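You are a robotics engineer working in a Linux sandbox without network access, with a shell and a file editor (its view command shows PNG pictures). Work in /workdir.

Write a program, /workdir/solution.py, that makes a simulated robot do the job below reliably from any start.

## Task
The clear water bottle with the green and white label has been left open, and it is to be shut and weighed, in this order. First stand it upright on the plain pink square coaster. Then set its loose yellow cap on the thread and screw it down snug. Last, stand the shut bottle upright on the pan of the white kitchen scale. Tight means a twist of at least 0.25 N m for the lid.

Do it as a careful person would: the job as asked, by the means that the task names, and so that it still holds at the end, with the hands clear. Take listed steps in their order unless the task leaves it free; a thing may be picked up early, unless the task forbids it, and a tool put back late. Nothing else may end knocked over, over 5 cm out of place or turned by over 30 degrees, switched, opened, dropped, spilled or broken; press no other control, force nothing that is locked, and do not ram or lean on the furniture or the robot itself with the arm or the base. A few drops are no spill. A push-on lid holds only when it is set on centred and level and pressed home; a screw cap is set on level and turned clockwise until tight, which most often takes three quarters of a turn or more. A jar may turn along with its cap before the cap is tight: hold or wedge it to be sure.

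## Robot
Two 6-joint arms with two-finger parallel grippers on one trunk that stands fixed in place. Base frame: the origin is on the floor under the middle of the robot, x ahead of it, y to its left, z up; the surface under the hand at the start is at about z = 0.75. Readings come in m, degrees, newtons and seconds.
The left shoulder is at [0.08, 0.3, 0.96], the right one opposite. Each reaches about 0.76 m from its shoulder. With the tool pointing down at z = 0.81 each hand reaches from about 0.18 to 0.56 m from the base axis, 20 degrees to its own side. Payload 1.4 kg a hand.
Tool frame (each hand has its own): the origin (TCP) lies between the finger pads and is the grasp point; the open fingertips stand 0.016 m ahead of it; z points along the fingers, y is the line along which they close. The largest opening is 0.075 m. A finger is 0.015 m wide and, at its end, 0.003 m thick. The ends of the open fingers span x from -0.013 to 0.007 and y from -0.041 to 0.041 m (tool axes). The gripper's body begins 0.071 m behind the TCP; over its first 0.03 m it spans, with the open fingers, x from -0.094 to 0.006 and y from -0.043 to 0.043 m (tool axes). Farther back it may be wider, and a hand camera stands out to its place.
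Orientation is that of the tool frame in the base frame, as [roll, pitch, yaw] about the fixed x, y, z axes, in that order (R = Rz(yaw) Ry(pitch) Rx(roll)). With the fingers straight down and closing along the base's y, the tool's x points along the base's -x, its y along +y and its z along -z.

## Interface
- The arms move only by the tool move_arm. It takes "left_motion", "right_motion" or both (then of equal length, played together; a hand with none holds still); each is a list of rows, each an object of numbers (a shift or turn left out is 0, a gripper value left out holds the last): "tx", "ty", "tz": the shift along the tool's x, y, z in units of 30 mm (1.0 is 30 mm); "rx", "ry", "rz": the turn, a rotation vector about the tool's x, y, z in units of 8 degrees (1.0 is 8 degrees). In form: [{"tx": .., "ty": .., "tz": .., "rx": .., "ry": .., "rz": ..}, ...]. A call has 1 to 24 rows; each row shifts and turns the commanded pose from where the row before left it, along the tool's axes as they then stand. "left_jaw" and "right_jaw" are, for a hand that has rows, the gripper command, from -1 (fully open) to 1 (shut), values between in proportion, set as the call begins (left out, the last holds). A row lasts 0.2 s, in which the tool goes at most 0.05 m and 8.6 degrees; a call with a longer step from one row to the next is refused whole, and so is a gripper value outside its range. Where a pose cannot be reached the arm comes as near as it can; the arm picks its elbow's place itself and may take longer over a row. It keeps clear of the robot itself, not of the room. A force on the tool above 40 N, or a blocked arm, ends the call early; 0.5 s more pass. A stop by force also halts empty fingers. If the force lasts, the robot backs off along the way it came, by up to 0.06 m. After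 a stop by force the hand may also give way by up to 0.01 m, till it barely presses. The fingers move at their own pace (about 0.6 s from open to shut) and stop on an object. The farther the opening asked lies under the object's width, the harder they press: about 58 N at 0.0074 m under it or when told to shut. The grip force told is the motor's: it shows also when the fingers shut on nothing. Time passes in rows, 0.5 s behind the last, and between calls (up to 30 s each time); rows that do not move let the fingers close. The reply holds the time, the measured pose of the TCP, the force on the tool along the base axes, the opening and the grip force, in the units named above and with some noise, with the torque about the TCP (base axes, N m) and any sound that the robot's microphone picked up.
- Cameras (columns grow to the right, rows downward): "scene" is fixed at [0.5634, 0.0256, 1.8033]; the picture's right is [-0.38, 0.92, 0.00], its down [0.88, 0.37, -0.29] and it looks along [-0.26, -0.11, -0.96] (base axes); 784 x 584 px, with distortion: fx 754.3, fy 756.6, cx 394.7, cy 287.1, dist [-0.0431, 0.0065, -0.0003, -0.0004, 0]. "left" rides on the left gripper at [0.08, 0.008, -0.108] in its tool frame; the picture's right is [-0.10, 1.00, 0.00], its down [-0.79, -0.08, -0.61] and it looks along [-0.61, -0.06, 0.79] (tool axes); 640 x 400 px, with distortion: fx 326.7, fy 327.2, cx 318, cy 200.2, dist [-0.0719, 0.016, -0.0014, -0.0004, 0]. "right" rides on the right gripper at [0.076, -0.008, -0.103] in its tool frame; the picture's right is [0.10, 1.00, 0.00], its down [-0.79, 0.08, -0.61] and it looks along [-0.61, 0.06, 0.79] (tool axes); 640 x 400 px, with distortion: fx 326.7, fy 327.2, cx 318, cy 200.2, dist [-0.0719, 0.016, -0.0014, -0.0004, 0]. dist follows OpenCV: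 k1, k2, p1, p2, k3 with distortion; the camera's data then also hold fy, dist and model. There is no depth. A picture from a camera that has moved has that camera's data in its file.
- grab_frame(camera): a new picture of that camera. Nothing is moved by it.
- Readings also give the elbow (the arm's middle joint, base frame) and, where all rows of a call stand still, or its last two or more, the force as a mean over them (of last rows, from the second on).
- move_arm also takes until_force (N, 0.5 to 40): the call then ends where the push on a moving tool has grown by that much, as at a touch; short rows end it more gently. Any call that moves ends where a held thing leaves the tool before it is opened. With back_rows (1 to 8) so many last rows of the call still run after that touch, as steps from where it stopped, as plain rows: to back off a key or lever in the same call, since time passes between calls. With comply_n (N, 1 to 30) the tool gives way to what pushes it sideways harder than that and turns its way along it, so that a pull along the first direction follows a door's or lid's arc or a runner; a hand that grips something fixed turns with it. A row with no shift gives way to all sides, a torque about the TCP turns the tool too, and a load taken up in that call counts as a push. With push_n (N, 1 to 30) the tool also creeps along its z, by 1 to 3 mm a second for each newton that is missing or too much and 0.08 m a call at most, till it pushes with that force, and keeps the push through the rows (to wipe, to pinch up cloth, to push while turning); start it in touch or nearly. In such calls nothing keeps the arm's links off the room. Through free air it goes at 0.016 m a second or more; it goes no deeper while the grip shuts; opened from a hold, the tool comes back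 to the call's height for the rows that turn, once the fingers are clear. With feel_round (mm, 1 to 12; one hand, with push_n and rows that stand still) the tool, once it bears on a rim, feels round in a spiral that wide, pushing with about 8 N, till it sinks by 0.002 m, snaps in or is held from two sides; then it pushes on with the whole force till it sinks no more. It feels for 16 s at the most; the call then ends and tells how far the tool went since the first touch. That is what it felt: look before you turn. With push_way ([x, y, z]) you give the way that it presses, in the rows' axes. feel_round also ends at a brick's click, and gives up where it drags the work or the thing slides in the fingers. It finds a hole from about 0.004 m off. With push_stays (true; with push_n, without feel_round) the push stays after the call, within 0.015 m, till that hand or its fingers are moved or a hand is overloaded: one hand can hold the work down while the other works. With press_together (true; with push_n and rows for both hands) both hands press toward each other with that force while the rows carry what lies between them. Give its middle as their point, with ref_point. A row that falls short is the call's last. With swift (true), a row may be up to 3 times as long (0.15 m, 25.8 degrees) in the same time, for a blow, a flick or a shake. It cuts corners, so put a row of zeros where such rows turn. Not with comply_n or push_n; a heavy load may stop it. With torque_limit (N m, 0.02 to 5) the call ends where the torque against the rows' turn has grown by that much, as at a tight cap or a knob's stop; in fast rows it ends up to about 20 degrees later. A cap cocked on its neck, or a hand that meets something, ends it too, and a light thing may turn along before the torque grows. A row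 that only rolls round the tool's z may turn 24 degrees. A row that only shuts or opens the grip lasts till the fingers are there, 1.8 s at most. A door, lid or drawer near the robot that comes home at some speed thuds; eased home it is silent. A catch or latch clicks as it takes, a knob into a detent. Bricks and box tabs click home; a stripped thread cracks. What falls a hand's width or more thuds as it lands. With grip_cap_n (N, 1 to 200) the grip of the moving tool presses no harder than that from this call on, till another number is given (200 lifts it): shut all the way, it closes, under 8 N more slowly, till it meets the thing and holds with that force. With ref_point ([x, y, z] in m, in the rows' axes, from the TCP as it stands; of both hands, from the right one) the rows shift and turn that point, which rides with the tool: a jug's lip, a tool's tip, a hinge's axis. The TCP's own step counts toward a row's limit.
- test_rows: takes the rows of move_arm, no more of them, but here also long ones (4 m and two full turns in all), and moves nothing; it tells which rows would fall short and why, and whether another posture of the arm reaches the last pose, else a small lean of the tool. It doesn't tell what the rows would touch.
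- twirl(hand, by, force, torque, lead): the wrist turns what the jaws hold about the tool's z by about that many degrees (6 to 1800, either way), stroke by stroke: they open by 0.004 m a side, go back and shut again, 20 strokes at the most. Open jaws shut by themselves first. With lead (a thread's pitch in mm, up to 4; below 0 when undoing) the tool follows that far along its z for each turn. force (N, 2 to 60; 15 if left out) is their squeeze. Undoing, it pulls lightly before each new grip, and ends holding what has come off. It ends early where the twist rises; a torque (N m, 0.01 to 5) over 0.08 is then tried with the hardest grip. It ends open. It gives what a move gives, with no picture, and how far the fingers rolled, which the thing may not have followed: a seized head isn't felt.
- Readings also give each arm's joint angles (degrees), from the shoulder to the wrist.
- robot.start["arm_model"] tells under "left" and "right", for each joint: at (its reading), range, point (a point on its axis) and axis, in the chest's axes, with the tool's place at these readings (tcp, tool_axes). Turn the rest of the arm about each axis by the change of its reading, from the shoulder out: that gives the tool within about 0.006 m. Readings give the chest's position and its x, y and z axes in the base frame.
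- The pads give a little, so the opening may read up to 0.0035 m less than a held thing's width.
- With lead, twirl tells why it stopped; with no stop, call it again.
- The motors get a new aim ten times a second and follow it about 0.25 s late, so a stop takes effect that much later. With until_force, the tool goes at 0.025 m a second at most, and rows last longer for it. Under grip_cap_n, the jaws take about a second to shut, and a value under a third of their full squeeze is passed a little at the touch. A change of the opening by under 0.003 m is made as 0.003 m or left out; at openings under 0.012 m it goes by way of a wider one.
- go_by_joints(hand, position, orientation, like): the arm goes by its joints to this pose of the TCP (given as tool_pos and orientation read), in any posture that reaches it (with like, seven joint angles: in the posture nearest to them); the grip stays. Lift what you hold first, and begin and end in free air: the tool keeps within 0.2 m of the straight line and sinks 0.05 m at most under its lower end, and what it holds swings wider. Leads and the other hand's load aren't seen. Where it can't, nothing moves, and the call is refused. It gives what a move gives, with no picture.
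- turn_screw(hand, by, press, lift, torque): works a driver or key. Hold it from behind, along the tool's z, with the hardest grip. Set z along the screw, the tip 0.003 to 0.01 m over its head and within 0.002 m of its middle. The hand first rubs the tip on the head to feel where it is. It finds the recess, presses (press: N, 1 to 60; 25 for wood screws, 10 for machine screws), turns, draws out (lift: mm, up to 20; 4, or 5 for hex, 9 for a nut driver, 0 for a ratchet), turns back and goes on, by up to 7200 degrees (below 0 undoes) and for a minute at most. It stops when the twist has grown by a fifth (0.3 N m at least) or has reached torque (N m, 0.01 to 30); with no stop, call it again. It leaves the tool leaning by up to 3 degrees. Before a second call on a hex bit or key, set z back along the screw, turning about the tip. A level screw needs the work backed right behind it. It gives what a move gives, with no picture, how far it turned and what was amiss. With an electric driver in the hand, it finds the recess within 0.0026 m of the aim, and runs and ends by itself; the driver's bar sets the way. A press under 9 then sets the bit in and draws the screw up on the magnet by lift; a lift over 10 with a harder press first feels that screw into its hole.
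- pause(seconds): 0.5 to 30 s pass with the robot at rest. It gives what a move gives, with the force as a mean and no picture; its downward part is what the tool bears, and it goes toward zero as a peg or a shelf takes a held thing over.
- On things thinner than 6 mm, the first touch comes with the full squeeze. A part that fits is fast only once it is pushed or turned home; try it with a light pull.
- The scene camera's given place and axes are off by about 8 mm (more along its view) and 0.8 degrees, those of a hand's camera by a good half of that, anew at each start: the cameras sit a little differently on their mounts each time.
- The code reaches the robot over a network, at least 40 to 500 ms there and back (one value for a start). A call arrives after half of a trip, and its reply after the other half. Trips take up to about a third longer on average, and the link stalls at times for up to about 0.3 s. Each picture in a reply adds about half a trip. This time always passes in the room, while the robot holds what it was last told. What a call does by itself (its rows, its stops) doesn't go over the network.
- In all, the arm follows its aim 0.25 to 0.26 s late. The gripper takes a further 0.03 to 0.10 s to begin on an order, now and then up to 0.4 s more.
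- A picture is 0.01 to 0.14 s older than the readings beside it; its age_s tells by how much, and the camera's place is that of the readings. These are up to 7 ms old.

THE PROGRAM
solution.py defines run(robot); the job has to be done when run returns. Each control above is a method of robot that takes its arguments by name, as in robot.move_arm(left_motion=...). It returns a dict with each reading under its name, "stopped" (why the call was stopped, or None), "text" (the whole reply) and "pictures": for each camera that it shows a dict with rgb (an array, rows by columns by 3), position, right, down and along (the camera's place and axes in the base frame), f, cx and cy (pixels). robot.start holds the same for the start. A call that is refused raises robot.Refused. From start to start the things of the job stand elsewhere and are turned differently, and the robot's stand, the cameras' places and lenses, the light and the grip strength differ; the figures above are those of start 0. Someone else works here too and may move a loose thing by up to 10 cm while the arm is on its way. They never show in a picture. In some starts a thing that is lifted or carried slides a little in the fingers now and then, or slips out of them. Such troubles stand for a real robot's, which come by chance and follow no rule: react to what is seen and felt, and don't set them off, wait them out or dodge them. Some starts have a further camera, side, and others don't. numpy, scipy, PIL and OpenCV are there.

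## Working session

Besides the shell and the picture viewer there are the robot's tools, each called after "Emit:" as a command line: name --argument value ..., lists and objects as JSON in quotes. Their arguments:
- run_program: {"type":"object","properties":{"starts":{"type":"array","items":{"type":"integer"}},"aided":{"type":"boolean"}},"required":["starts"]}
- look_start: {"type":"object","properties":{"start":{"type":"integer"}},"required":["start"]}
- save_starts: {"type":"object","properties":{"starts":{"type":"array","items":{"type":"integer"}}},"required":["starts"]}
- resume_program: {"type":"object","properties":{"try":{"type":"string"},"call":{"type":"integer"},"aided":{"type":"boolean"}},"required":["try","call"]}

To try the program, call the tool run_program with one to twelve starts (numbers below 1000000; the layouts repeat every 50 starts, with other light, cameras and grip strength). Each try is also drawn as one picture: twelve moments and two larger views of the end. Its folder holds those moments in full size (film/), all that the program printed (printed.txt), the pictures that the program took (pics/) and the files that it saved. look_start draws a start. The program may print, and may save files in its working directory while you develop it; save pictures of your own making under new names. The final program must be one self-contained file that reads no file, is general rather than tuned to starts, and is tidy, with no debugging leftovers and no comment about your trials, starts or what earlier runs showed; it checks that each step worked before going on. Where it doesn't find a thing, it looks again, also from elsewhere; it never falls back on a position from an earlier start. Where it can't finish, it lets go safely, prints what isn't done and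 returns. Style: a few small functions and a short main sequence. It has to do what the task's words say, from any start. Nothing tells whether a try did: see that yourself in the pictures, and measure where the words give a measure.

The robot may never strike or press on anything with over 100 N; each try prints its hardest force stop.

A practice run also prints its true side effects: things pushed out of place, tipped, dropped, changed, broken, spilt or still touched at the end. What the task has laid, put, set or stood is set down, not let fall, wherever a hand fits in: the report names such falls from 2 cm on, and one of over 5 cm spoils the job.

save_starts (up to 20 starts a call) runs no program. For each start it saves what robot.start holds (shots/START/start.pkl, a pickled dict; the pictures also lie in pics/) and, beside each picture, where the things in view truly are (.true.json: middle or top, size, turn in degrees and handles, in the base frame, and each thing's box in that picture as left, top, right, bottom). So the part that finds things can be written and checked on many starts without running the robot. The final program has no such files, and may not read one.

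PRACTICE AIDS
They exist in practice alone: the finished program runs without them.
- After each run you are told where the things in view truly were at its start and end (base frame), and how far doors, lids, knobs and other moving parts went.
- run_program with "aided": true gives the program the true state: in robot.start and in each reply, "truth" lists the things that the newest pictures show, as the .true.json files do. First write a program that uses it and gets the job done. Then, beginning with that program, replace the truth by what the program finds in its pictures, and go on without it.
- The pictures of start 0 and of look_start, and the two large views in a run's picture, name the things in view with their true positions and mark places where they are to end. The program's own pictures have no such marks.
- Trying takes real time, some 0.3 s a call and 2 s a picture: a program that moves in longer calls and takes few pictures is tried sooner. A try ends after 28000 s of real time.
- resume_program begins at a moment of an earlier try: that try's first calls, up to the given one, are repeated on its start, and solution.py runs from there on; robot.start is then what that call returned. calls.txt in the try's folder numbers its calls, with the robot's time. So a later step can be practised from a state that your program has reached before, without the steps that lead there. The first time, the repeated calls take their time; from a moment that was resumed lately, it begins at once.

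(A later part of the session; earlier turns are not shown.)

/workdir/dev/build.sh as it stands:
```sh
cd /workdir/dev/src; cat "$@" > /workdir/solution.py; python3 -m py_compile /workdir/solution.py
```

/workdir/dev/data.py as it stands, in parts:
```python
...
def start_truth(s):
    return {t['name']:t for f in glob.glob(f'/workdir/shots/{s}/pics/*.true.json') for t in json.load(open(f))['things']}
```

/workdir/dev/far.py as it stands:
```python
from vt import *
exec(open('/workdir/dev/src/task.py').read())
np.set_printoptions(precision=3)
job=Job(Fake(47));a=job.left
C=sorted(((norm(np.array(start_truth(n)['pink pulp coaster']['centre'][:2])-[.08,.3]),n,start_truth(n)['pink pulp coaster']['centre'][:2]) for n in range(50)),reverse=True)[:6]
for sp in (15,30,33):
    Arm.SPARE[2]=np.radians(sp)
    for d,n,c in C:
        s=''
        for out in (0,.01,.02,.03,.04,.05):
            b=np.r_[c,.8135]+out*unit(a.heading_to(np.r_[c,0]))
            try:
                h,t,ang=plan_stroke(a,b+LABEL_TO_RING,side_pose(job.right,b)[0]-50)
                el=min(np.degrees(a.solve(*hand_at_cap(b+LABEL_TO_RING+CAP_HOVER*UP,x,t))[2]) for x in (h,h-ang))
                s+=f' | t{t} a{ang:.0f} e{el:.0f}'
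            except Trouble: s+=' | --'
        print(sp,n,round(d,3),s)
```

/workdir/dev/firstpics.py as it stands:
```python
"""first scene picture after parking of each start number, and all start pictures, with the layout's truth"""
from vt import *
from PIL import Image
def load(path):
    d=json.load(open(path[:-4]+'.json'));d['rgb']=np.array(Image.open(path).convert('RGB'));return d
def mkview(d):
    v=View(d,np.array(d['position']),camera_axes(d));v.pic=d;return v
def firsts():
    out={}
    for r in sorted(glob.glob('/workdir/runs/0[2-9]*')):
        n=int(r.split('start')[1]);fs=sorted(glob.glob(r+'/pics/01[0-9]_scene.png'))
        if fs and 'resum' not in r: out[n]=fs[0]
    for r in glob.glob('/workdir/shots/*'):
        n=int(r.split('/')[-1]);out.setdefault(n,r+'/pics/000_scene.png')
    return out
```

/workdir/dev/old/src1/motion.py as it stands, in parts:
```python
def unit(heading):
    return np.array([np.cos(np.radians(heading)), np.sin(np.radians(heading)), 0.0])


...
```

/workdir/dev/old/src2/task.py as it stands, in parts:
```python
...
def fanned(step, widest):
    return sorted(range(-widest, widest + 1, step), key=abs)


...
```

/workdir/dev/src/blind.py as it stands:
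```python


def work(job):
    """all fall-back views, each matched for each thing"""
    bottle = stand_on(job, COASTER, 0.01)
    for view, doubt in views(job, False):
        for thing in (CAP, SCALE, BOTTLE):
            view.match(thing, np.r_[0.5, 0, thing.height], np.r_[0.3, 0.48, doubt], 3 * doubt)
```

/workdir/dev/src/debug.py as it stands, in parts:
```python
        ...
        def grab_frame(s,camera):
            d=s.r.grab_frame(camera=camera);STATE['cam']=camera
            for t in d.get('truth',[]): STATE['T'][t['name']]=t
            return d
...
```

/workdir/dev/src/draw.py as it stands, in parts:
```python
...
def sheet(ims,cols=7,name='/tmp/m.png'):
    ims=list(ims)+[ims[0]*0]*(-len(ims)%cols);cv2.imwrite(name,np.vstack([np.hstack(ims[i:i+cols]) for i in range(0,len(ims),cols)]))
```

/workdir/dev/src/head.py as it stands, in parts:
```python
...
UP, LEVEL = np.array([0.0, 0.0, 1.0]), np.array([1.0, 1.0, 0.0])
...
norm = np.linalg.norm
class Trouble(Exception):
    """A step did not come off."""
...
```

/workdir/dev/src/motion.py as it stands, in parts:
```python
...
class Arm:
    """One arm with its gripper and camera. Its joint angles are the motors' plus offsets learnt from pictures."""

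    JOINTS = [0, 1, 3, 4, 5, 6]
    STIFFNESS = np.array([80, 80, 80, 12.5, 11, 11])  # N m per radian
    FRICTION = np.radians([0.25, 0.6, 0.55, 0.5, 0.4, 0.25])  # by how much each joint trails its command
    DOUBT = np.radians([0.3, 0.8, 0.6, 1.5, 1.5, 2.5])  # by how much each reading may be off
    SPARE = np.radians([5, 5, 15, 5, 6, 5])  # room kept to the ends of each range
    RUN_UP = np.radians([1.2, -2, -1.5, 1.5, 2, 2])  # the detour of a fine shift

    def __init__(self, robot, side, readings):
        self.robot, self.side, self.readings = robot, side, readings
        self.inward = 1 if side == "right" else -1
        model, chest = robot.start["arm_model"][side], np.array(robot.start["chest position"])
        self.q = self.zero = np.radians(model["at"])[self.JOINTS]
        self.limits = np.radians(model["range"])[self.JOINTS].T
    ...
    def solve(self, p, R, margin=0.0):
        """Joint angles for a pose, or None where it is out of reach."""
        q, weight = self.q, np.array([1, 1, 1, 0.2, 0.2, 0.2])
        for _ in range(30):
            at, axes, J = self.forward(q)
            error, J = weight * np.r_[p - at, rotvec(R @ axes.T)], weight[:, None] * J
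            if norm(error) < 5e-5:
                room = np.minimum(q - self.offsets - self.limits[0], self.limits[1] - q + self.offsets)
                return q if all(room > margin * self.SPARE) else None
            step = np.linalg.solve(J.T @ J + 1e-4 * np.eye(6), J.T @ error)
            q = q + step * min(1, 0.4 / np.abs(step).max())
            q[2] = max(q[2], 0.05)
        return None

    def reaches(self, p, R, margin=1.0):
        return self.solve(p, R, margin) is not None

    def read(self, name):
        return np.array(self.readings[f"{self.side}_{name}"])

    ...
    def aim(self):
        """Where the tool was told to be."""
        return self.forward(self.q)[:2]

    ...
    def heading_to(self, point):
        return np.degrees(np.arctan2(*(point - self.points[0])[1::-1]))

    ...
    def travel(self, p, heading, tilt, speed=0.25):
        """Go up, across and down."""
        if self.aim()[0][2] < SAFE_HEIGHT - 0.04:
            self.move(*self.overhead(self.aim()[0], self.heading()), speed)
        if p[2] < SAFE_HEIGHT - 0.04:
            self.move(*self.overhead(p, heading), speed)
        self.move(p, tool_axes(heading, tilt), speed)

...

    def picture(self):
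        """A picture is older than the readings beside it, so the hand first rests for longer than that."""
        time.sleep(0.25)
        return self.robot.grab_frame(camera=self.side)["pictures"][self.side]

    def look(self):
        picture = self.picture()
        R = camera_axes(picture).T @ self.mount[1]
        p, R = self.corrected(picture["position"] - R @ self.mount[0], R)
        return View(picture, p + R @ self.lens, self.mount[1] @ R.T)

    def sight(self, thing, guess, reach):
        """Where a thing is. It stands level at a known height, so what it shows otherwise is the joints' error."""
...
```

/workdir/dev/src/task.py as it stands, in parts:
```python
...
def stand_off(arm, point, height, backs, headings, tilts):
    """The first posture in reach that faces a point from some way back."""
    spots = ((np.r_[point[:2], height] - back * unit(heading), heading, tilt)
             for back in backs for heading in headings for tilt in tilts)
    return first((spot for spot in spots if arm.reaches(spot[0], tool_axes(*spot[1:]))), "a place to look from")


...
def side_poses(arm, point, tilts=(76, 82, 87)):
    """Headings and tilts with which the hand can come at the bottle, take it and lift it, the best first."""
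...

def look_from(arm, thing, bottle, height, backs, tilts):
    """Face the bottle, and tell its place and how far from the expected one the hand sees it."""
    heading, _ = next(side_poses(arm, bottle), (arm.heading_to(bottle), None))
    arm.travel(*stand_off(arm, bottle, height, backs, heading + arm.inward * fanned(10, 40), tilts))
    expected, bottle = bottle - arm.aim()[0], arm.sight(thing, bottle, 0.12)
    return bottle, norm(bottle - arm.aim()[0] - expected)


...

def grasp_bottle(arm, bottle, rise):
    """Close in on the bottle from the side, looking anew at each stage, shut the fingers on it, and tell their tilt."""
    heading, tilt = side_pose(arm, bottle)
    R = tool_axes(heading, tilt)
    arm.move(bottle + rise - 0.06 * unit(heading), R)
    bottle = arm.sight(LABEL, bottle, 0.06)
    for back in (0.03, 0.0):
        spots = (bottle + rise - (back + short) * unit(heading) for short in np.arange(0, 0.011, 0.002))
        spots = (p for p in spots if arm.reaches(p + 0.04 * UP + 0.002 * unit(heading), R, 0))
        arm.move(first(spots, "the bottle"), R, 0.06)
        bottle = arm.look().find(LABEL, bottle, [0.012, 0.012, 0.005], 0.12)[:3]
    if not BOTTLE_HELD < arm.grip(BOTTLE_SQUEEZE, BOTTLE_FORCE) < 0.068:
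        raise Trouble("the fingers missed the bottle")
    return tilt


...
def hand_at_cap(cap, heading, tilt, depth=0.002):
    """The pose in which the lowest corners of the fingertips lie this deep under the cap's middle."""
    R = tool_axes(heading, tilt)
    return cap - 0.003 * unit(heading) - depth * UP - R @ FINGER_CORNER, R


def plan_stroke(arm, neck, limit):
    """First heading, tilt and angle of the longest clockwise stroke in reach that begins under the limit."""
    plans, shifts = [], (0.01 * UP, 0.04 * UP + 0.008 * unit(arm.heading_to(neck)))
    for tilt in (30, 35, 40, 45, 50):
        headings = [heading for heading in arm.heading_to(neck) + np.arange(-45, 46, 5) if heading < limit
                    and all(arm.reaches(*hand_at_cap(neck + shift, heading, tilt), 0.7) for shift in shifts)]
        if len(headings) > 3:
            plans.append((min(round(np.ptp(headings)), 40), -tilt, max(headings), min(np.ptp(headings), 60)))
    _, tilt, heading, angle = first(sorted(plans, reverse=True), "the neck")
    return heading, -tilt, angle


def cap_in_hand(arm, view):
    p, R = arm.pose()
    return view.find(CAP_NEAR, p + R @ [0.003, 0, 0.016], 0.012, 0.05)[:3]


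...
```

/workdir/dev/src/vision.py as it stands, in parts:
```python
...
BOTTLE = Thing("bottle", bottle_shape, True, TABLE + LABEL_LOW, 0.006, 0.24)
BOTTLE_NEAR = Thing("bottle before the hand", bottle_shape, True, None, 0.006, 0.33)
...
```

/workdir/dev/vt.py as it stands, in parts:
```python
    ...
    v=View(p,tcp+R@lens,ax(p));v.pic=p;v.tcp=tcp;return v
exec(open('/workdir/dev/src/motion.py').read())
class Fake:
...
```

```bash
cd /workdir/dev; python3 - <<'E'
s=open('src/motion.py').read()
s=s.replace("SPARE = np.radians([5, 5, 15, 5, 6, 5])  # room kept to the ends of each range","SPARE = np.radians([5, 5, 33, 5, 6, 5])  # room kept to the ends of each range, most to a straight elbow")
old=s[s.index('    def picture(self)'):s.index('    def look(self)')]
new='''    def picture(self):
        """A picture is older than its readings, so the hand first comes to rest. A stretched arm is slow to."""
        time.sleep(0.25)
        if self.q[2] < np.radians(38):
            self.readings.update(self.robot.pause(seconds=2.5))
        return self.robot.grab_frame(camera=self.side)["pictures"][self.side]

'''
s=s.replace(old,new)
open('src/motion.py','w').write(s)
s=open('src/task.py').read()
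old=s[s.index('def look_from('):s.index('def grasp_bottle(')]
new='''def look_from(arm, thing, bottle, height, backs, tilts, tolerance):
    """Face the bottle anew till the hand sees it about where it was expected, and tell its place."""
    for attempt in (1, 2, 3):
        heading, _ = next(side_poses(arm, bottle), (arm.heading_to(bottle), None))
        arm.travel(*stand_off(arm, bottle, height, backs, heading + arm.inward * fanned(10, 40), tilts))
        expected, bottle = bottle - arm.aim()[0], arm.sight(thing, bottle, 0.12)
        if norm(bottle - arm.aim()[0] - expected) < tolerance * attempt:
            return bottle
    raise Trouble("the bottle's place stays in doubt")


def face_bottle(arm, bottle):
    """Look at the bottle from above, then from low down and ever nearer, and tell where it is."""
    low, backs = bottle[2] + 0.135, np.arange(0.135, 0.33, 0.02)
    bottle = look_from(arm, BOTTLE, bottle, 1.04, backs + 0.035, (22, 29, 36), 0.06)
    bottle = look_from(arm, BOTTLE_NEAR, bottle, low, np.r_[0.175, 0.155, backs], (50,), 0.06)
    return look_from(arm, BOTTLE_NEAR, bottle, low, backs, (50,), 0.017)


'''
s=s.replace(old,new)
old=s[s.index('def plan_stroke('):s.index('def cap_in_hand(')]
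new='''def plan_stroke(arm, neck, limit):
    """First heading, tilt and angle of the longest clockwise stroke in reach that begins under the limit."""
    for margin in (0.7, 0.15):
        plans, shifts = [], (0.01 * UP, 0.04 * UP + 0.012 * margin * unit(arm.heading_to(neck)))
        for tilt in (30, 35, 40, 45, 50):
            headings = [heading for heading in arm.heading_to(neck) + np.arange(-45, 46, 5) if heading < limit
                        and all(arm.reaches(*hand_at_cap(neck + shift, heading, tilt), margin) for shift in shifts)]
            if len(headings) > 3:
                plans.append((min(round(np.ptp(headings)), 40), -tilt, max(headings), min(np.ptp(headings), 60)))
        if plans:
            _, tilt, heading, angle = max(plans)
            return heading, -tilt, angle
    raise Trouble("no posture reaches the neck")


'''
s=s.replace(old,new)
open('src/task.py','w').write(s)
E
sed -i 's/for sp in (15,30,33)/for sp in (33,)/' far.py; python3 far.py; grep -n "look_from\|face_bottle" src/debug.py src/corrupt.py src/blind.py; time python3 fake.py 0 0.015 0.03 0.06
```

```text
33 47 0.596  | t50 a30 e45 | t50 a25 e43 | t50 a20 e33 | -- | -- | --
33 32 0.59  | t50 a60 e47 | t50 a50 e46 | t50 a40 e43 | t50 a40 e34 | -- | --
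33 4 0.55  | t45 a50 e43 | t45 a40 e43 | t50 a45 e44 | t50 a40 e44 | t50 a35 e44 | t50 a30 e42
33 28 0.529  | t35 a40 e43 | t40 a50 e44 | t40 a40 e46 | t45 a45 e45 | t45 a40 e44 | t50 a45 e46
33 48 0.521  | t40 a45 e48 | t40 a40 e47 | t45 a40 e48 | t50 a45 e47 | t50 a40 e49 | t50 a35 e50
33 40 0.518  | t35 a50 e43 | t35 a40 e44 | t40 a50 e44 | t45 a50 e46 | t45 a45 e46 | t45 a40 e45
jitter 0.0

jitter 0.015
44 no posture reaches the cap work>shut_bottle>pick_cap>hover_over_cap>first b[43.7 25.8] cap[33.4 26.9]
jitter 0.03

jitter 0.06
6 no posture reaches both the bottle and its place work>stand_on>first b[80.2 -0.4] cap[47.9 21.2]
real	2m32.426s
user	4m30.434s
sys	0m0.308s
```

```bash
cd /workdir/dev; python3 - <<'E'
s=open('src/motion.py').read()
s=s.replace("SPARE = np.radians([5, 5, 33, 5, 6, 5])  # room kept to the ends of each range, most to a straight elbow","SPARE = np.radians([[5, 5, 33, 5, 6, 5], [-5, -5, -15, -5, -6, -5]])  # room kept to the ends of each range")
old='''                room = np.minimum(q - self.offsets - self.limits[0], self.limits[1] - q + self.offsets)
                return q if all(room > margin * self.SPARE) else None
'''
new='''                low, high = self.limits + self.offsets + margin * self.SPARE
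                return q if all((low < q) & (q < high)) else None
'''
assert old in s
s=s.replace(old,new)
open('src/motion.py','w').write(s)
E
time python3 fake.py 0 0.015 0.02 0.03 0.045
```

```text
jitter 0.0

jitter 0.015

jitter 0.02

jitter 0.03

jitter 0.045

real	2m48.965s
user	4m57.724s
sys	0m0.446s
```

```bash
cd /workdir/dev; bash build.sh head.py vision.py motion.py task.py; awk 'length>120' ../solution.py; wc -l ../solution.py; python3 -m pyflakes ../solution.py 2>&1 | head; mkdir -p old/src11; cp src/*.py old/src11/
```

```text
941 ../solution.py
python3.13: No module named pyflakes
```

Emit:
run_program --starts '[1096,1094,1097,1082,1051,1056,1090,1065,1071,1054]'

```text
start 1096: the program ran to its end; ended at 366 s after 234 calls; force stops 0; side effects: none; picture: runs/050_start1096/film.png
truly, at the start (base frame, m): water bottle middle [0.614, -0.115, 0.856], turned 44.0 degrees; pink pulp coaster middle [0.297, 0.112, 0.751], turned 173.0 degrees; kitchen scale pan top [0.448, -0.264, 0.768], turned -90.0 degrees; kitchen scale tare button middle [0.344, -0.319, 0.769], slid to -0.0 (shut 0.0, open 0.002); kitchen scale middle [0.43, -0.264, 0.759], turned -90.0 degrees; lid middle [0.43, 0.206, 0.756], turned -90.0 degrees; rough cream art board middle [0.605, 0.26, 0.751], turned -88.0 degrees; blank art board middle [0.61, 0.41, 0.751], turned -92.0 degrees; pink cards in an open sleeve middle [0.37, -0.55, 0.751], turned -90.0 degrees; sponge middle [0.6, 0.115, 0.766]; blank art board middle [0.61, 0.56, 0.751], turned -87.0 degrees; blue wave gift box lid middle [0.59, -0.59, 0.779], turned -88.0 degrees; blue wave gift box middle [0.59, -0.59, 0.77], turned -88.0 degrees; dish of rice paste middle [0.78, 0.29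, 0.761], turned -90.0 degrees; rinsing bowl middle [0.78, 0.13, 0.784], turned -90.0 degrees; indigo pigment pad middle [0.79, 0.43, 0.759], turned -90.0 degrees
truly, at the end (base frame, m): water bottle middle [0.447, -0.26, 0.874], turned 60.0 degrees; pink pulp coaster middle [0.297, 0.112, 0.751], turned 173.0 degrees; kitchen scale pan top [0.448, -0.264, 0.768], turned -90.0 degrees; pink cards in an open sleeve middle [0.37, -0.55, 0.751], turned -90.0 degrees; lid middle [0.447, -0.26, 0.978], turned -6.0 degrees; kitchen scale tare button middle [0.344, -0.319, 0.769], slid to -0.0 (shut 0.0, open 0.002); kitchen scale middle [0.43, -0.264, 0.759], turned -90.0 degrees; blue wave gift box lid middle [0.59, -0.59, 0.779], turned -88.0 degrees; blue wave gift box middle [0.59, -0.59, 0.77], turned -88.0 degrees
truly, parts that move: kitchen scale tare button slides from 0 (shut) to 2 (open) mm: -0 at the start, -0 to -0 on the way, -0 at the end; sealer arm turns from -28 (shut) to 0 (open) degrees: -28 at the start, -28 to -28 on the way, -28 at the end; middle bench drawer slides from 0 (shut) to 360 (open) mm: 0 at the start, 0 to 0 on the way, 0 at the end

start 1094: the program ran to its end; ended at 328 s after 203 calls; force stops 0; side effects: none; picture: runs/050_start1094/film.png
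truly, at the start (base frame, m): water bottle middle [0.521, 0.026, 0.856], turned -117.0 degrees; pink pulp coaster middle [0.438, 0.244, 0.751], turned -176.0 degrees; kitchen scale pan top [0.359, -0.2, 0.768], turned -90.0 degrees; lid middle [0.341, 0.27, 0.756], turned -90.0 degrees; kitchen scale middle [0.341, -0.2, 0.759], turned -90.0 degrees; kitchen scale tare button middle [0.255, -0.255, 0.769], slid to -0.0 (shut 0.0, open 0.002); pink cards in an open sleeve middle [0.37, -0.45, 0.751], turned -90.0 degrees; sponge middle [0.6, 0.215, 0.766]; rough cream art board middle [0.605, 0.36, 0.751], turned -88.0 degrees; right bench drawer middle [0.478, -0.264, 0.63], slid to 0.0 (shut 0.0, open 0.36); middle bench drawer middle [0.478, 0.351, 0.63], slid to 0.0 (shut 0.0, open 0.36); blue wave gift box lid middle [0.59, -0.49, 0.779], turned -88.0 degrees; blue wave gift box middle [0.59, -0.49, 0.77], turned -88.0 degrees; blank art board middle [0.61, 0.51, 0.751], turned -92.0 degrees; rinsing bowl middle [0.78, 0.23, 0.784], turned -90.0 degrees; dish of rice paste middle [0.78, 0.39, 0.761], turned -90.0 degrees
truly, at the end (base frame, m): water bottle middle [0.354, -0.206, 0.874], turned -92.0 degrees; pink pulp coaster middle [0.438, 0.244, 0.751], turned -177.0 degrees; kitchen scale pan top [0.359, -0.2, 0.768], turned -90.0 degrees; pink cards in an open sleeve middle [0.37, -0.45, 0.751], turned -90.0 degrees; lid middle [0.354, -0.206, 0.978], turned -2.0 degrees; kitchen scale tare button middle [0.255, -0.255, 0.769], slid to -0.0 (shut 0.0, open 0.002); blue wave gift box lid middle [0.59, -0.49, 0.779], turned -88.0 degrees; kitchen scale middle [0.341, -0.2, 0.759], turned -90.0 degrees; blue wave gift box middle [0.59, -0.49, 0.77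], turned -88.0 degrees
truly, parts that move: kitchen scale tare button slides from 0 (shut) to 2 (open) mm: -0 at the start, -0 to -0 on the way, -0 at the end; right bench drawer slides from 0 (shut) to 360 (open) mm: 0 at the start, 0 to 0 on the way, 0 at the end; middle bench drawer slides from 0 (shut) to 360 (open) mm: 0 at the start, 0 to 0 on the way, 0 at the end

start 1097: the program ran to its end; ended at 412 s after 237 calls; force stops 0; side effects: none; picture: runs/050_start1097/film.png
truly, at the start (base frame, m): water bottle middle [0.574, -0.157, 0.856], turned 125.0 degrees; pink pulp coaster middle [0.621, 0.05, 0.751], turned -119.0 degrees; kitchen scale pan top [0.548, -0.311, 0.768], turned -90.0 degrees; kitchen scale tare button middle [0.444, -0.366, 0.769], slid to -0.0 (shut 0.0, open 0.002); kitchen scale middle [0.53, -0.311, 0.759], turned -90.0 degrees; lid middle [0.53, 0.159, 0.756], turned -90.0 degrees; pink cards in an open sleeve middle [0.47, -0.5, 0.751], turned -90.0 degrees; middle bench drawer middle [0.578, 0.301, 0.63], slid to 0.0 (shut 0.0, open 0.36); right bench drawer middle [0.578, -0.314, 0.63], slid to 0.0 (shut 0.0, open 0.36); rough cream art board middle [0.705, 0.31, 0.751], turned -88.0 degrees; sponge middle [0.7, 0.165, 0.766]; blank art board middle [0.71, 0.46, 0.751], turned -92.0 degrees; blue wave gift box lid middle [0.69, -0.54, 0.779], turned -88.0 degrees; blue wave gift box middle [0.69, -0.54, 0.77], turned -88.0 degrees
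truly, at the end (base frame, m): water bottle middle [0.547, -0.309, 0.874], turned 109.0 degrees; pink pulp coaster middle [0.621, 0.05, 0.751], turned -119.0 degrees; kitchen scale pan top [0.548, -0.311, 0.768], turned -90.0 degrees; pink cards in an open sleeve middle [0.47, -0.5, 0.751], turned -90.0 degrees; kitchen scale tare button middle [0.444, -0.366, 0.769], slid to -0.0 (shut 0.0, open 0.002); lid middle [0.547, -0.309, 0.978], turned -30.0 degrees; kitchen scale middle [0.53, -0.311, 0.759], turned -90.0 degrees
truly, parts that move: kitchen scale tare button slides from 0 (shut) to 2 (open) mm: -0 at the start, -0 to -0 on the way, -0 at the end; middle bench drawer slides from 0 (shut) to 360 (open) mm: 0 at the start, 0 to 0 on the way, 0 at the end; right bench drawer slides from 0 (shut) to 360 (open) mm: 0 at the start, 0 to 0 on the way, 0 at the end; sealer arm turns from -28 (shut) to 0 (open) degrees: -28 at the start, -28 to -28 on the way, -28 at the end

start 1082: the program ran to its end; ended at 337 s after 222 calls; force stops 0; side effects: none; picture: runs/050_start1082/film.png
truly, at the start (base frame, m): water bottle middle [0.607, -0.215, 0.856], turned 168.0 degrees; pink pulp coaster middle [0.471, -0.142, 0.751], turned -130.0 degrees; kitchen scale pan top [0.548, -0.371, 0.768], turned -90.0 degrees; kitchen scale tare button middle [0.444, -0.426, 0.769], slid to -0.0 (shut 0.0, open 0.002); kitchen scale middle [0.53, -0.371, 0.759], turned -90.0 degrees; lid middle [0.53, 0.099, 0.756], turned -90.0 degrees; pink cards in an open sleeve middle [0.47, -0.55, 0.751], turned -90.0 degrees; middle bench drawer middle [0.578, 0.251, 0.63], slid to 0.0 (shut 0.0, open 0.36); right bench drawer middle [0.578, -0.364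, 0.63], slid to 0.0 (shut 0.0, open 0.36); rough cream art board middle [0.705, 0.26, 0.751], turned -88.0 degrees; blank art board middle [0.71, 0.41, 0.751], turned -92.0 degrees; sponge middle [0.7, 0.115, 0.766]; blue wave gift box lid middle [0.69, -0.59, 0.779], turned -88.0 degrees; blue wave gift box middle [0.69, -0.59, 0.77], turned -88.0 degrees; blank art board middle [0.71, 0.56, 0.751], turned -87.0 degrees
truly, at the end (base frame, m): water bottle middle [0.55, -0.367, 0.874], turned 147.0 degrees; pink pulp coaster middle [0.471, -0.142, 0.751], turned -131.0 degrees; kitchen scale pan top [0.548, -0.371, 0.768], turned -90.0 degrees; lid middle [0.55, -0.367, 0.978], turned -53.0 degrees; kitchen scale tare button middle [0.444, -0.426, 0.769], slid to -0.0 (shut 0.0, open 0.002); pink cards in an open sleeve middle [0.47, -0.55, 0.751], turned -90.0 degrees; kitchen scale middle [0.53, -0.371, 0.759], turned -90.0 degrees
truly, parts that move: kitchen scale tare button slides from 0 (shut) to 2 (open) mm: -0 at the start, -0 to -0 on the way, -0 at the end; middle bench drawer slides from 0 (shut) to 360 (open) mm: 0 at the start, 0 to 0 on the way, 0 at the end; right bench drawer slides from 0 (shut) to 360 (open) mm: 0 at the start, 0 to 0 on the way, 0 at the end; sealer arm turns from -28 (shut) to 0 (open) degrees: -28 at the start, -28 to -28 on the way, -28 at the end; sealer timer dial turns from -60 (shut) to 60 (open) degrees: -60 at the start, -60 to -60 on the way, -60 at the end

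start 1051: the program ran to its end; ended at 427 s after 215 calls; force stops 0; side effects: none; picture: runs/050_start1051/film.png
truly, at the start (base frame, m): water bottle middle [0.681, 0.06, 0.856], turned -51.0 degrees; pink pulp coaster middle [0.478, 0.065, 0.751], turned -114.0 degrees; kitchen scale pan top [0.551, -0.2, 0.768], turned -90.0 degrees; kitchen scale tare button middle [0.447, -0.255, 0.769], slid to -0.0 (shut 0.0, open 0.002); lid middle [0.533, 0.27, 0.756], turned -90.0 degrees; pink cards in an open sleeve middle [0.42, -0.45, 0.751], turned -90.0 degrees; kitchen scale middle [0.533, -0.2, 0.759], turned -90.0 degrees; right bench drawer middle [0.528, -0.264, 0.63], slid to 0.0 (shut 0.0, open 0.36); middle bench drawer middle [0.528, 0.351, 0.63], slid to 0.0 (shut 0.0, open 0.36); sponge middle [0.65, 0.215, 0.766]; rough cream art board middle [0.655, 0.36, 0.751], turned -88.0 degrees; blue wave gift box lid middle [0.64, -0.49, 0.779], turned -88.0 degrees; blue wave gift box middle [0.64, -0.49, 0.77], turned -88.0 degrees; blank art board middle [0.66, 0.51, 0.751], turned -92.0 degrees
truly, at the end (base frame, m): water bottle middle [0.554, -0.2, 0.874], turned -68.0 degrees; pink pulp coaster middle [0.478, 0.065, 0.751], turned -115.0 degrees; kitchen scale pan top [0.551, -0.2, 0.768], turned -90.0 degrees; pink cards in an open sleeve middle [0.42, -0.45, 0.751], turned -90.0 degrees; kitchen scale tare button middle [0.447, -0.255, 0.769], slid to -0.0 (shut 0.0, open 0.002); lid middle [0.554, -0.2, 0.978], turned -34.0 degrees; blue wave gift box lid middle [0.64, -0.49, 0.779], turned -88.0 degrees
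truly, parts that move: kitchen scale tare button slides from 0 (shut) to 2 (open) mm: -0 at the start, -0 to -0 on the way, -0 at the end; right bench drawer slides from 0 (shut) to 360 (open) mm: 0 at the start, 0 to 0 on the way, 0 at the end; middle bench drawer slides from 0 (shut) to 360 (open) mm: 0 at the start, 0 to 0 on the way, 0 at the end; water mister trigger turns from 0 (shut) to 20 (open) degrees: -0 at the start, -0 to -0 on the way, -0 at the end; sealer arm turns from -28 (shut) to 0 (open) degrees: -28 at the start, -28 to -28 on the way, -28 at the end; sealer timer dial turns from -60 (shut) to 60 (open) degrees: -60 at the start, -60 to -60 on the way, -60 at the end

start 1056: the program ran to its end; ended at 440 s after 286 calls; force stops 0; side effects: none; picture: runs/050_start1056/film.png
truly, at the start (base frame, m): water bottle middle [0.769, -0.032, 0.856], turned -60.0 degrees; pink pulp coaster middle [0.468, 0.124, 0.751], turned -138.0 degrees; kitchen scale pan top [0.554, -0.25, 0.768], turned -90.0 degrees; kitchen scale tare button middle [0.45, -0.305, 0.769], slid to -0.0 (shut 0.0, open 0.002); kitchen scale middle [0.536, -0.25, 0.759], turned -90.0 degrees; lid middle [0.536, 0.22, 0.756], turned -90.0 degrees; pink cards in an open sleeve middle [0.42, -0.5, 0.751], turned -90.0 degrees; right bench drawer middle [0.528, -0.314, 0.63], slid to 0.0 (shut 0.0, open 0.36); middle bench drawer middle [0.528, 0.301, 0.63], slid to 0.0 (shut 0.0, open 0.36); rough cream art board middle [0.655, 0.31, 0.751], turned -88.0 degrees; sponge middle [0.65, 0.165, 0.766]; blank art board middle [0.66, 0.46, 0.751], turned -92.0 degrees; blue wave gift box lid middle [0.64, -0.54, 0.779], turned -88.0 degrees; blue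 wave gift box middle [0.64, -0.54, 0.77], turned -88.0 degrees; blank art board middle [0.66, 0.61, 0.751], turned -87.0 degrees
truly, at the end (base frame, m): water bottle middle [0.553, -0.243, 0.874], turned -67.0 degrees; pink pulp coaster middle [0.468, 0.124, 0.751], turned -139.0 degrees; kitchen scale pan top [0.554, -0.25, 0.768], turned -90.0 degrees; pink cards in an open sleeve middle [0.42, -0.5, 0.751], turned -90.0 degrees; kitchen scale tare button middle [0.45, -0.305, 0.769], slid to -0.0 (shut 0.0, open 0.002); lid middle [0.553, -0.243, 0.978], turned -13.0 degrees
truly, parts that move: kitchen scale tare button slides from 0 (shut) to 2 (open) mm: -0 at the start, -0 to -0 on the way, -0 at the end; right bench drawer slides from 0 (shut) to 360 (open) mm: 0 at the start, 0 to 0 on the way, 0 at the end; middle bench drawer slides from 0 (shut) to 360 (open) mm: 0 at the start, 0 to 0 on the way, 0 at the end; sealer arm turns from -28 (shut) to 0 (open) degrees: -28 at the start, -28 to -28 on the way, -28 at the end; water mister trigger turns from 0 (shut) to 20 (open) degrees: -0 at the start, -0 to -0 on the way, -0 at the end; sealer timer dial turns from -60 (shut) to 60 (open) degrees: -60 at the start, -60 to -60 on the way, -60 at the end
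Trouble: the right arm was stopped: stopped in row 10 (right hand): the held thing left the tool; the commanded pose is now the measured one
Trouble: the right arm was stopped: stopped in row 7 (right hand): the held thing left the tool; the commanded pose is now the measured one

start 1090: the program ran to its end; ended at 411 s after 228 calls; force stops 0; side effects: none; picture: runs/050_start1090/film.png
truly, at the start (base frame, m): water bottle middle [0.736, -0.127, 0.856], turned -134.0 degrees; pink pulp coaster middle [0.511, 0.013, 0.751], turned -96.0 degrees; kitchen scale pan top [0.55, -0.2, 0.768], turned -90.0 degrees; kitchen scale tare button middle [0.446, -0.255, 0.769], slid to -0.0 (shut 0.0, open 0.002); lid middle [0.532, 0.27, 0.756], turned -90.0 degrees; pink cards in an open sleeve middle [0.42, -0.45, 0.751], turned -90.0 degrees; kitchen scale middle [0.532, -0.2, 0.759], turned -90.0 degrees; right bench drawer middle [0.528, -0.264, 0.63], slid to 0.0 (shut 0.0, open 0.36); middle bench drawer middle [0.528, 0.351, 0.63], slid to 0.0 (shut 0.0, open 0.36); sponge middle [0.65, 0.215, 0.766]; rough cream art board middle [0.655, 0.36, 0.751], turned -88.0 degrees; blue wave gift box lid middle [0.64, -0.49, 0.779], turned -88.0 degrees; blue wave gift box middle [0.64, -0.49, 0.77], turned -88.0 degrees; blank art board middle [0.66, 0.51, 0.751], turned -92.0 degrees; rinsing bowl middle [0.83, 0.23, 0.784], turned -90.0 degrees
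truly, at the end (base frame, m): water bottle middle [0.547, -0.198, 0.874], turned -137.0 degrees; pink pulp coaster middle [0.511, 0.013, 0.751], turned -96.0 degrees; kitchen scale pan top [0.55, -0.2, 0.768], turned -90.0 degrees; pink cards in an open sleeve middle [0.42, -0.45, 0.751], turned -90.0 degrees; kitchen scale tare button middle [0.446, -0.255, 0.769], slid to -0.0 (shut 0.0, open 0.002); lid middle [0.547, -0.198, 0.978], turned -34.0 degrees
truly, parts that move: kitchen scale tare button slides from 0 (shut) to 2 (open) mm: -0 at the start, -0 to -0 on the way, -0 at the end; right bench drawer slides from 0 (shut) to 360 (open) mm: 0 at the start, 0 to 0 on the way, 0 at the end; middle bench drawer slides from 0 (shut) to 360 (open) mm: 0 at the start, 0 to 0 on the way, 0 at the end; sealer arm turns from -28 (shut) to 0 (open) degrees: -28 at the start, -28 to -28 on the way, -28 at the end; sealer timer dial turns from -60 (shut) to 60 (open) degrees: -60 at the start, -60 to -60 on the way, -60 at the end

start 1065: the program ran to its end; ended at 442 s after 265 calls; force stops 0; side effects: none; picture: runs/050_start1065/film.png
truly, at the start (base frame, m): water bottle middle [0.678, 0.054, 0.856], turned -146.0 degrees; pink pulp coaster middle [0.486, 0.12, 0.751], turned 163.0 degrees; kitchen scale pan top [0.498, -0.177, 0.768], turned -90.0 degrees; kitchen scale tare button middle [0.394, -0.232, 0.769], slid to -0.0 (shut 0.0, open 0.002); lid middle [0.48, 0.293, 0.756], turned -90.0 degrees; kitchen scale middle [0.48, -0.177, 0.759], turned -90.0 degrees; pink cards in an open sleeve middle [0.42, -0.5, 0.751], turned -90.0 degrees; right bench drawer middle [0.528, -0.314, 0.63], slid to 0.0 (shut 0.0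, open 0.36); middle bench drawer middle [0.528, 0.301, 0.63], slid to 0.0 (shut 0.0, open 0.36); rough cream art board middle [0.655, 0.31, 0.751], turned -88.0 degrees; sponge middle [0.65, 0.165, 0.766]; blank art board middle [0.66, 0.46, 0.751], turned -92.0 degrees; blue wave gift box lid middle [0.64, -0.54, 0.779], turned -88.0 degrees; blue wave gift box middle [0.64, -0.54, 0.77], turned -88.0 degrees; blank art board middle [0.66, 0.61, 0.751], turned -87.0 degrees
truly, at the end (base frame, m): water bottle middle [0.483, -0.173, 0.874], turned -147.0 degrees; pink pulp coaster middle [0.486, 0.12, 0.751], turned 163.0 degrees; kitchen scale pan top [0.498, -0.177, 0.768], turned -90.0 degrees; pink cards in an open sleeve middle [0.42, -0.5, 0.751], turned -90.0 degrees; lid middle [0.483, -0.173, 0.978], turned -17.0 degrees; kitchen scale tare button middle [0.394, -0.232, 0.769], slid to -0.0 (shut 0.0, open 0.002)
truly, parts that move: kitchen scale tare button slides from 0 (shut) to 2 (open) mm: -0 at the start, -0 to -0 on the way, -0 at the end; right bench drawer slides from 0 (shut) to 360 (open) mm: 0 at the start, 0 to 0 on the way, 0 at the end; middle bench drawer slides from 0 (shut) to 360 (open) mm: 0 at the start, 0 to 0 on the way, 0 at the end; water mister trigger turns from 0 (shut) to 20 (open) degrees: -0 at the start, -0 to -0 on the way, -0 at the end
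Trouble: the right arm was stopped: stopped in row 10 (right hand): the held thing left the tool; the commanded pose is now the measured one
Trouble: the right arm was stopped: stopped in row 7 (right hand): the held thing left the tool; the commanded pose is now the measured one

start 1071: the program ran to its end; ended at 364 s after 228 calls; force stops 0; side effects: none; picture: runs/050_start1071/film.png
truly, at the start (base frame, m): water bottle middle [0.469, 0.123, 0.856], turned 155.0 degrees; pink pulp coaster middle [0.451, 0.251, 0.751], turned 90.0 degrees; kitchen scale pan top [0.498, -0.095, 0.768], turned -90.0 degrees; lid middle [0.48, 0.375, 0.756], turned -90.0 degrees; kitchen scale tare button middle [0.394, -0.15, 0.769], slid to -0.0 (shut 0.0, open 0.002); pink cards in an open sleeve middle [0.42, -0.5, 0.751], turned -90.0 degrees; kitchen scale middle [0.48, -0.095, 0.759], turned -90.0 degrees; rough cream art board middle [0.655, 0.31, 0.751], turned -88.0 degrees; sponge middle [0.65, 0.165, 0.766]; blank art board middle [0.66, 0.46, 0.751], turned -92.0 degrees; blue wave gift box lid middle [0.64, -0.54, 0.779], turned -88.0 degrees; blue wave gift box middle [0.64, -0.54, 0.77], turned -88.0 degrees; blank art board middle [0.66, 0.61, 0.751], turned -87.0 degrees
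truly, at the end (base frame, m): water bottle middle [0.492, -0.093, 0.874], turned 133.0 degrees; pink pulp coaster middle [0.451, 0.251, 0.751], turned 90.0 degrees; kitchen scale pan top [0.498, -0.095, 0.768], turned -90.0 degrees; pink cards in an open sleeve middle [0.42, -0.5, 0.751], turned -90.0 degrees
truly, parts that move: kitchen scale tare button slides from 0 (shut) to 2 (open) mm: -0 at the start, -0 to -0 on the way, -0 at the end; middle bench drawer slides from 0 (shut) to 360 (open) mm: 0 at the start, 0 to 0 on the way, 0 at the end

start 1054: the program ran to its end; ended at 360 s after 225 calls; force stops 0; side effects: none; picture: runs/050_start1054/film.png
truly, at the start (base frame, m): water bottle middle [0.568, -0.056, 0.856], turned 12.0 degrees; pink pulp coaster middle [0.571, 0.052, 0.751], turned -170.0 degrees; kitchen scale pan top [0.498, -0.265, 0.768], turned -90.0 degrees; kitchen scale tare button middle [0.394, -0.32, 0.769], slid to -0.0 (shut 0.0, open 0.002); kitchen scale middle [0.48, -0.265, 0.759], turned -90.0 degrees; lid middle [0.48, 0.205, 0.756], turned -90.0 degrees; pink cards in an open sleeve middle [0.42, -0.45, 0.751], turned -90.0 degrees; sponge middle [0.65, 0.215, 0.766]; rough cream art board middle [0.655, 0.36, 0.751], turned -88.0 degrees; blue wave gift box lid middle [0.64, -0.49, 0.779], turned -88.0 degrees; blue wave gift box middle [0.64, -0.49, 0.77], turned -88.0 degrees; blank art board middle [0.66, 0.51, 0.751], turned -92.0 degrees
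truly, at the end (base frame, m): water bottle middle [0.497, -0.267, 0.874], turned 0.0 degrees; pink pulp coaster middle [0.571, 0.052, 0.751], turned -170.0 degrees; kitchen scale pan top [0.498, -0.265, 0.768], turned -90.0 degrees; pink cards in an open sleeve middle [0.42, -0.45, 0.751], turned -90.0 degrees; lid middle [0.497, -0.267, 0.978], turned -22.0 degrees; kitchen scale tare button middle [0.394, -0.32, 0.769], slid to -0.0 (shut 0.0, open 0.002); kitchen scale middle [0.48, -0.265, 0.759], turned -90.0 degrees
truly, parts that move: kitchen scale tare button slides from 0 (shut) to 2 (open) mm: -0 at the start, -0 to -0 on the way, -0 at the end; sealer arm turns from -28 (shut) to 0 (open) degrees: -28 at the start, -28 to -28 on the way, -28 at the end
```

```bash
cd /workdir; cmp solution.py runs/050_start1071/solution.py && echo same; for d in runs/050_*; do echo "$d: $(cat $d/printed.txt | cut -c1-110 | tr '\n' '|')"; done; ls runs/050_start1071/film
```

```text
same
runs/050_start1051: 
runs/050_start1054: 
runs/050_start1056: Trouble: the right arm was stopped: stopped in row 10 (right hand): the held thing left the tool; the commande|Trouble: the right arm was stopped: stopped in row 7 (right hand): the held thing left the tool; the commanded|
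runs/050_start1065: Trouble: the right arm was stopped: stopped in row 10 (right hand): the held thing left the tool; the commande|Trouble: the right arm was stopped: stopped in row 7 (right hand): the held thing left the tool; the commanded|
runs/050_start1071: 
runs/050_start1082: 
runs/050_start1090: 
runs/050_start1094: 
runs/050_start1096: 
runs/050_start1097: 
00_0s.png
01_15s.png
02_44s.png
03_60s.png
04_85s.png
05_109s.png
06_164s.png
07_207s.png
08_288s.png
09_320s.png
10_363s.png
11_364s.png
```

View /workdir/runs/050_start1071/film.png

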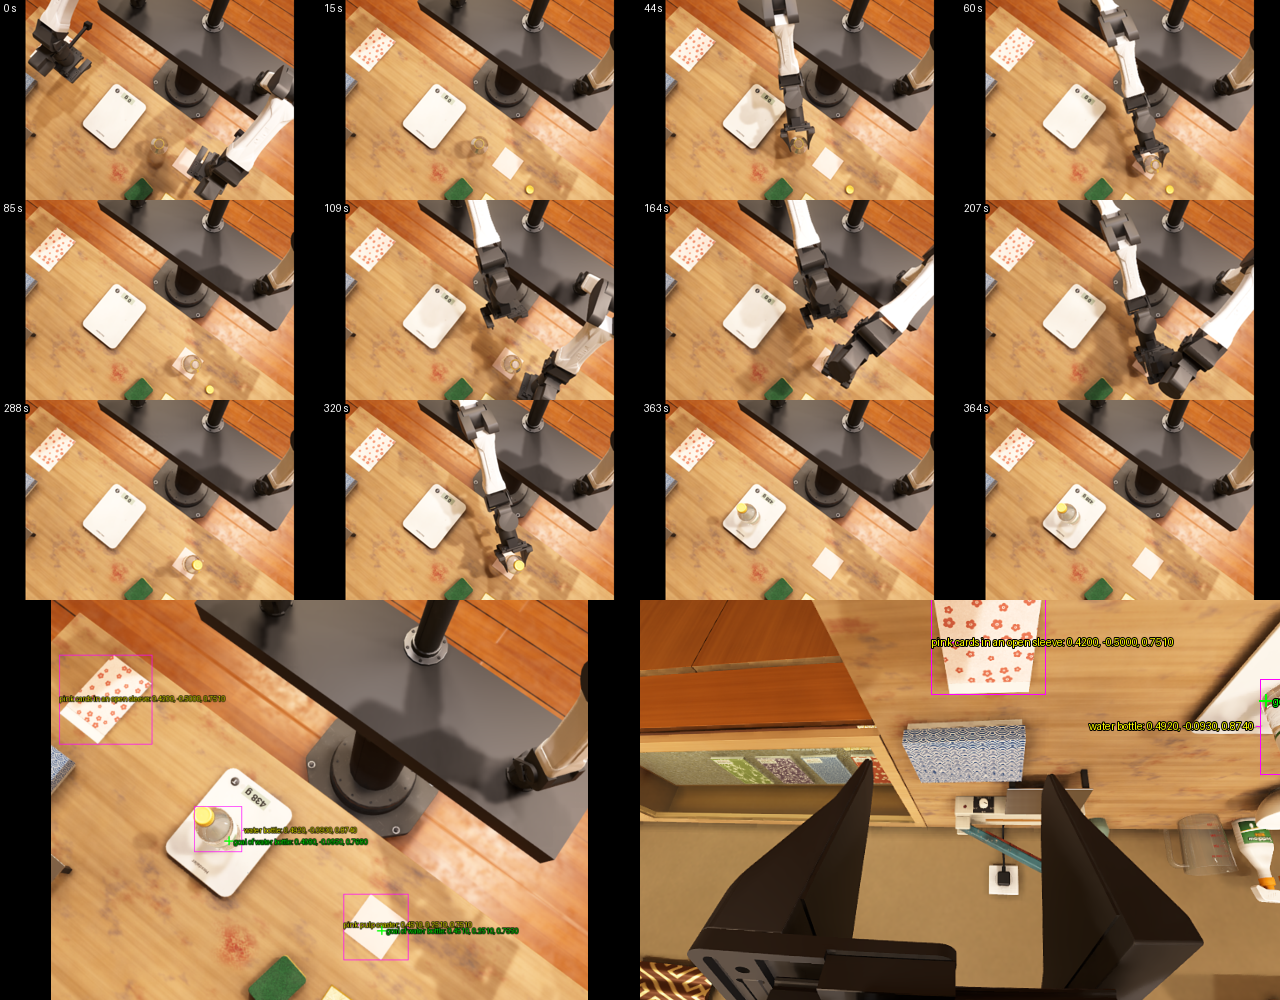

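```bash
cd /workdir/dev; cat > oncoaster.py <<'E'
"""crops about the true coaster in the scene pictures just before and just after the capping, and about the pan at the end"""
from firstpics import *
ims=[]
for r in sorted(glob.glob(f'/workdir/runs/{sys.argv[1]}_*')):
    n=int(r.split('start')[1]);T=start_truth(n%50)
    fs=sorted(glob.glob(r+'/pics/*_scene.png'),key=lambda f:int(f.split('/')[-1].split('_')[0]))
    k=int(np.argmax(np.diff([int(f.split('/')[-1].split('_')[0]) for f in fs])))
    for f,c in ((fs[k],T['pink pulp coaster']['centre']),(fs[k+1],T['pink pulp coaster']['centre']),(fs[-1],T['kitchen scale pan']['top'])):
        v=mkview(load(f));y=v.project@(np.array(c)+[0,0,.05]-v.position);u=y[:2]/y[2];z=1.0 if f is fs[-1] else 1.3
        o=cv2.warpAffine(v.pic['rgb'][...,::-1],np.array([[z,0,100-z*u[0]],[0,z,100-z*u[1]]]),(200,200))
        cv2.putText(o,str(n),(2,14),0,.5,(0,0,0),1);ims.append(o)
sheet(ims,6)
E
python3 oncoaster.py 050; cp ../solution.py old/solution_run050.py
```

```text
(no output)
```

View /tmp/m.png

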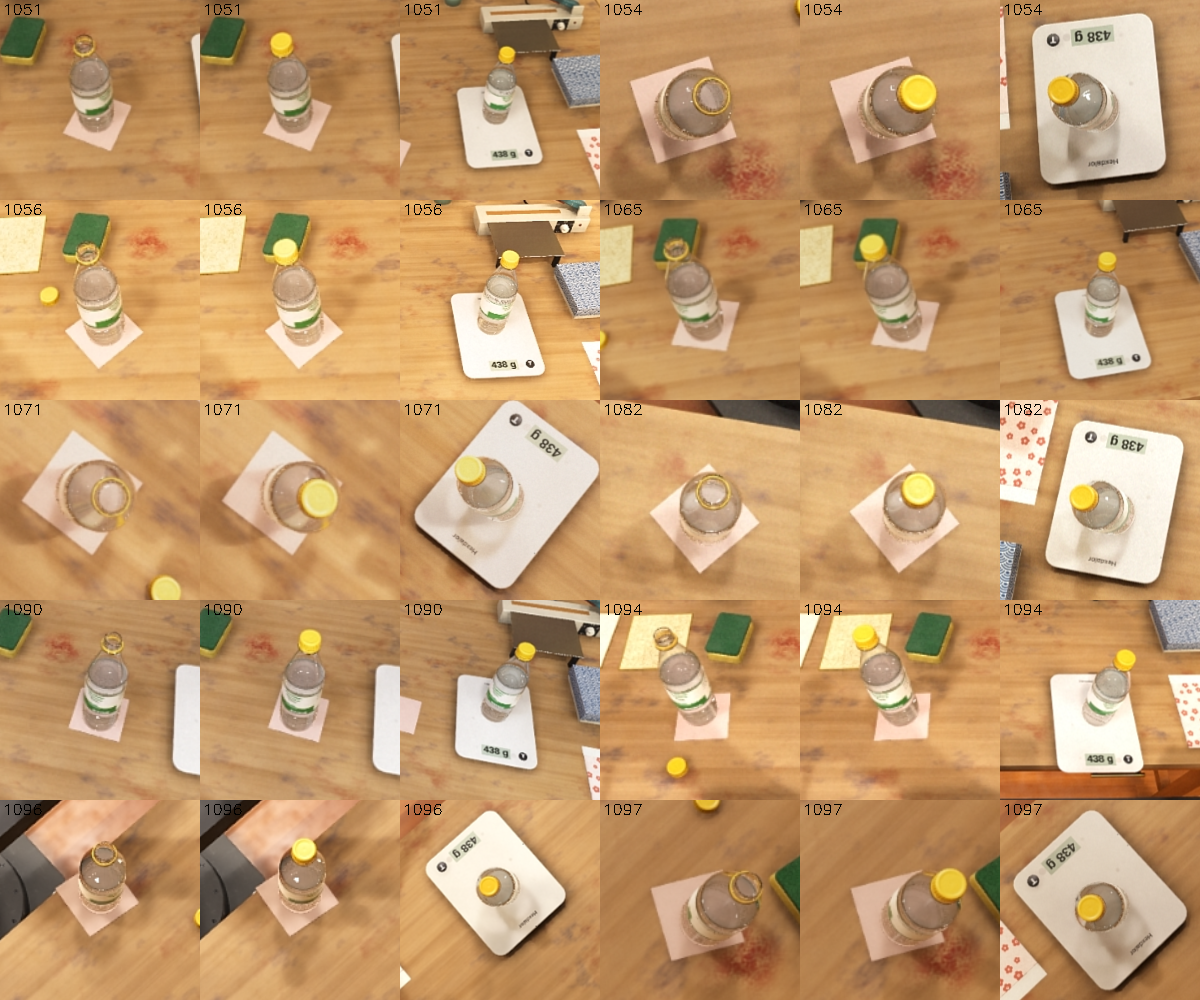

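```bash
cd /workdir; tail -4 runs/050_start1071/calls.txt; cat > solution.py <<'E'
def run(robot):
    robot.go_by_joints(hand="right", position=[0.36, -0.17, 1.06], orientation=[180, 33, -150])
    robot.pause(seconds=1)
    robot.grab_frame(camera="right")
E
```

```text
225 362.2 s move_arm
226 363.0 s go_by_joints
227 363.1 s grab_frame
228 363.8 s grab_frame
```

Emit:
resume_program --try "050_start1071" --call 228

```text
start 1071: the program ran to its end; ended at 367 s after 3 calls; force stops 0; side effects: none; picture: runs/051_start1071/film.png
truly, at the start (base frame, m): water bottle middle [0.469, 0.123, 0.856], turned 155.0 degrees; pink pulp coaster middle [0.451, 0.251, 0.751], turned 90.0 degrees; kitchen scale pan top [0.498, -0.095, 0.768], turned -90.0 degrees; lid middle [0.48, 0.375, 0.756], turned -90.0 degrees; kitchen scale tare button middle [0.394, -0.15, 0.769], slid to -0.0 (shut 0.0, open 0.002); pink cards in an open sleeve middle [0.42, -0.5, 0.751], turned -90.0 degrees; kitchen scale middle [0.48, -0.095, 0.759], turned -90.0 degrees; rough cream art board middle [0.655, 0.31, 0.751], turned -88.0 degrees; sponge middle [0.65, 0.165, 0.766]; blank art board middle [0.66, 0.46, 0.751], turned -92.0 degrees; blue wave gift box lid middle [0.64, -0.54, 0.779], turned -88.0 degrees; blue wave gift box middle [0.64, -0.54, 0.77], turned -88.0 degrees; blank art board middle [0.66, 0.61, 0.751], turned -87.0 degrees
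truly, at the end (base frame, m): water bottle middle [0.492, -0.093, 0.874], turned 133.0 degrees; pink pulp coaster middle [0.451, 0.251, 0.751], turned 90.0 degrees; kitchen scale pan top [0.498, -0.095, 0.768], turned -90.0 degrees; lid middle [0.492, -0.093, 0.978], turned -34.0 degrees; kitchen scale tare button middle [0.394, -0.15, 0.769], slid to -0.0 (shut 0.0, open 0.002); kitchen scale middle [0.48, -0.095, 0.759], turned -90.0 degrees
truly, parts that move: kitchen scale tare button slides from 0 (shut) to 2 (open) mm: -0 at the start, -0 to -0 on the way, -0 at the end
```

```bash
cd /workdir; cp dev/old/solution_run050.py solution.py; cmp solution.py runs/050_start1071/solution.py && echo restored
```

```text
restored
```

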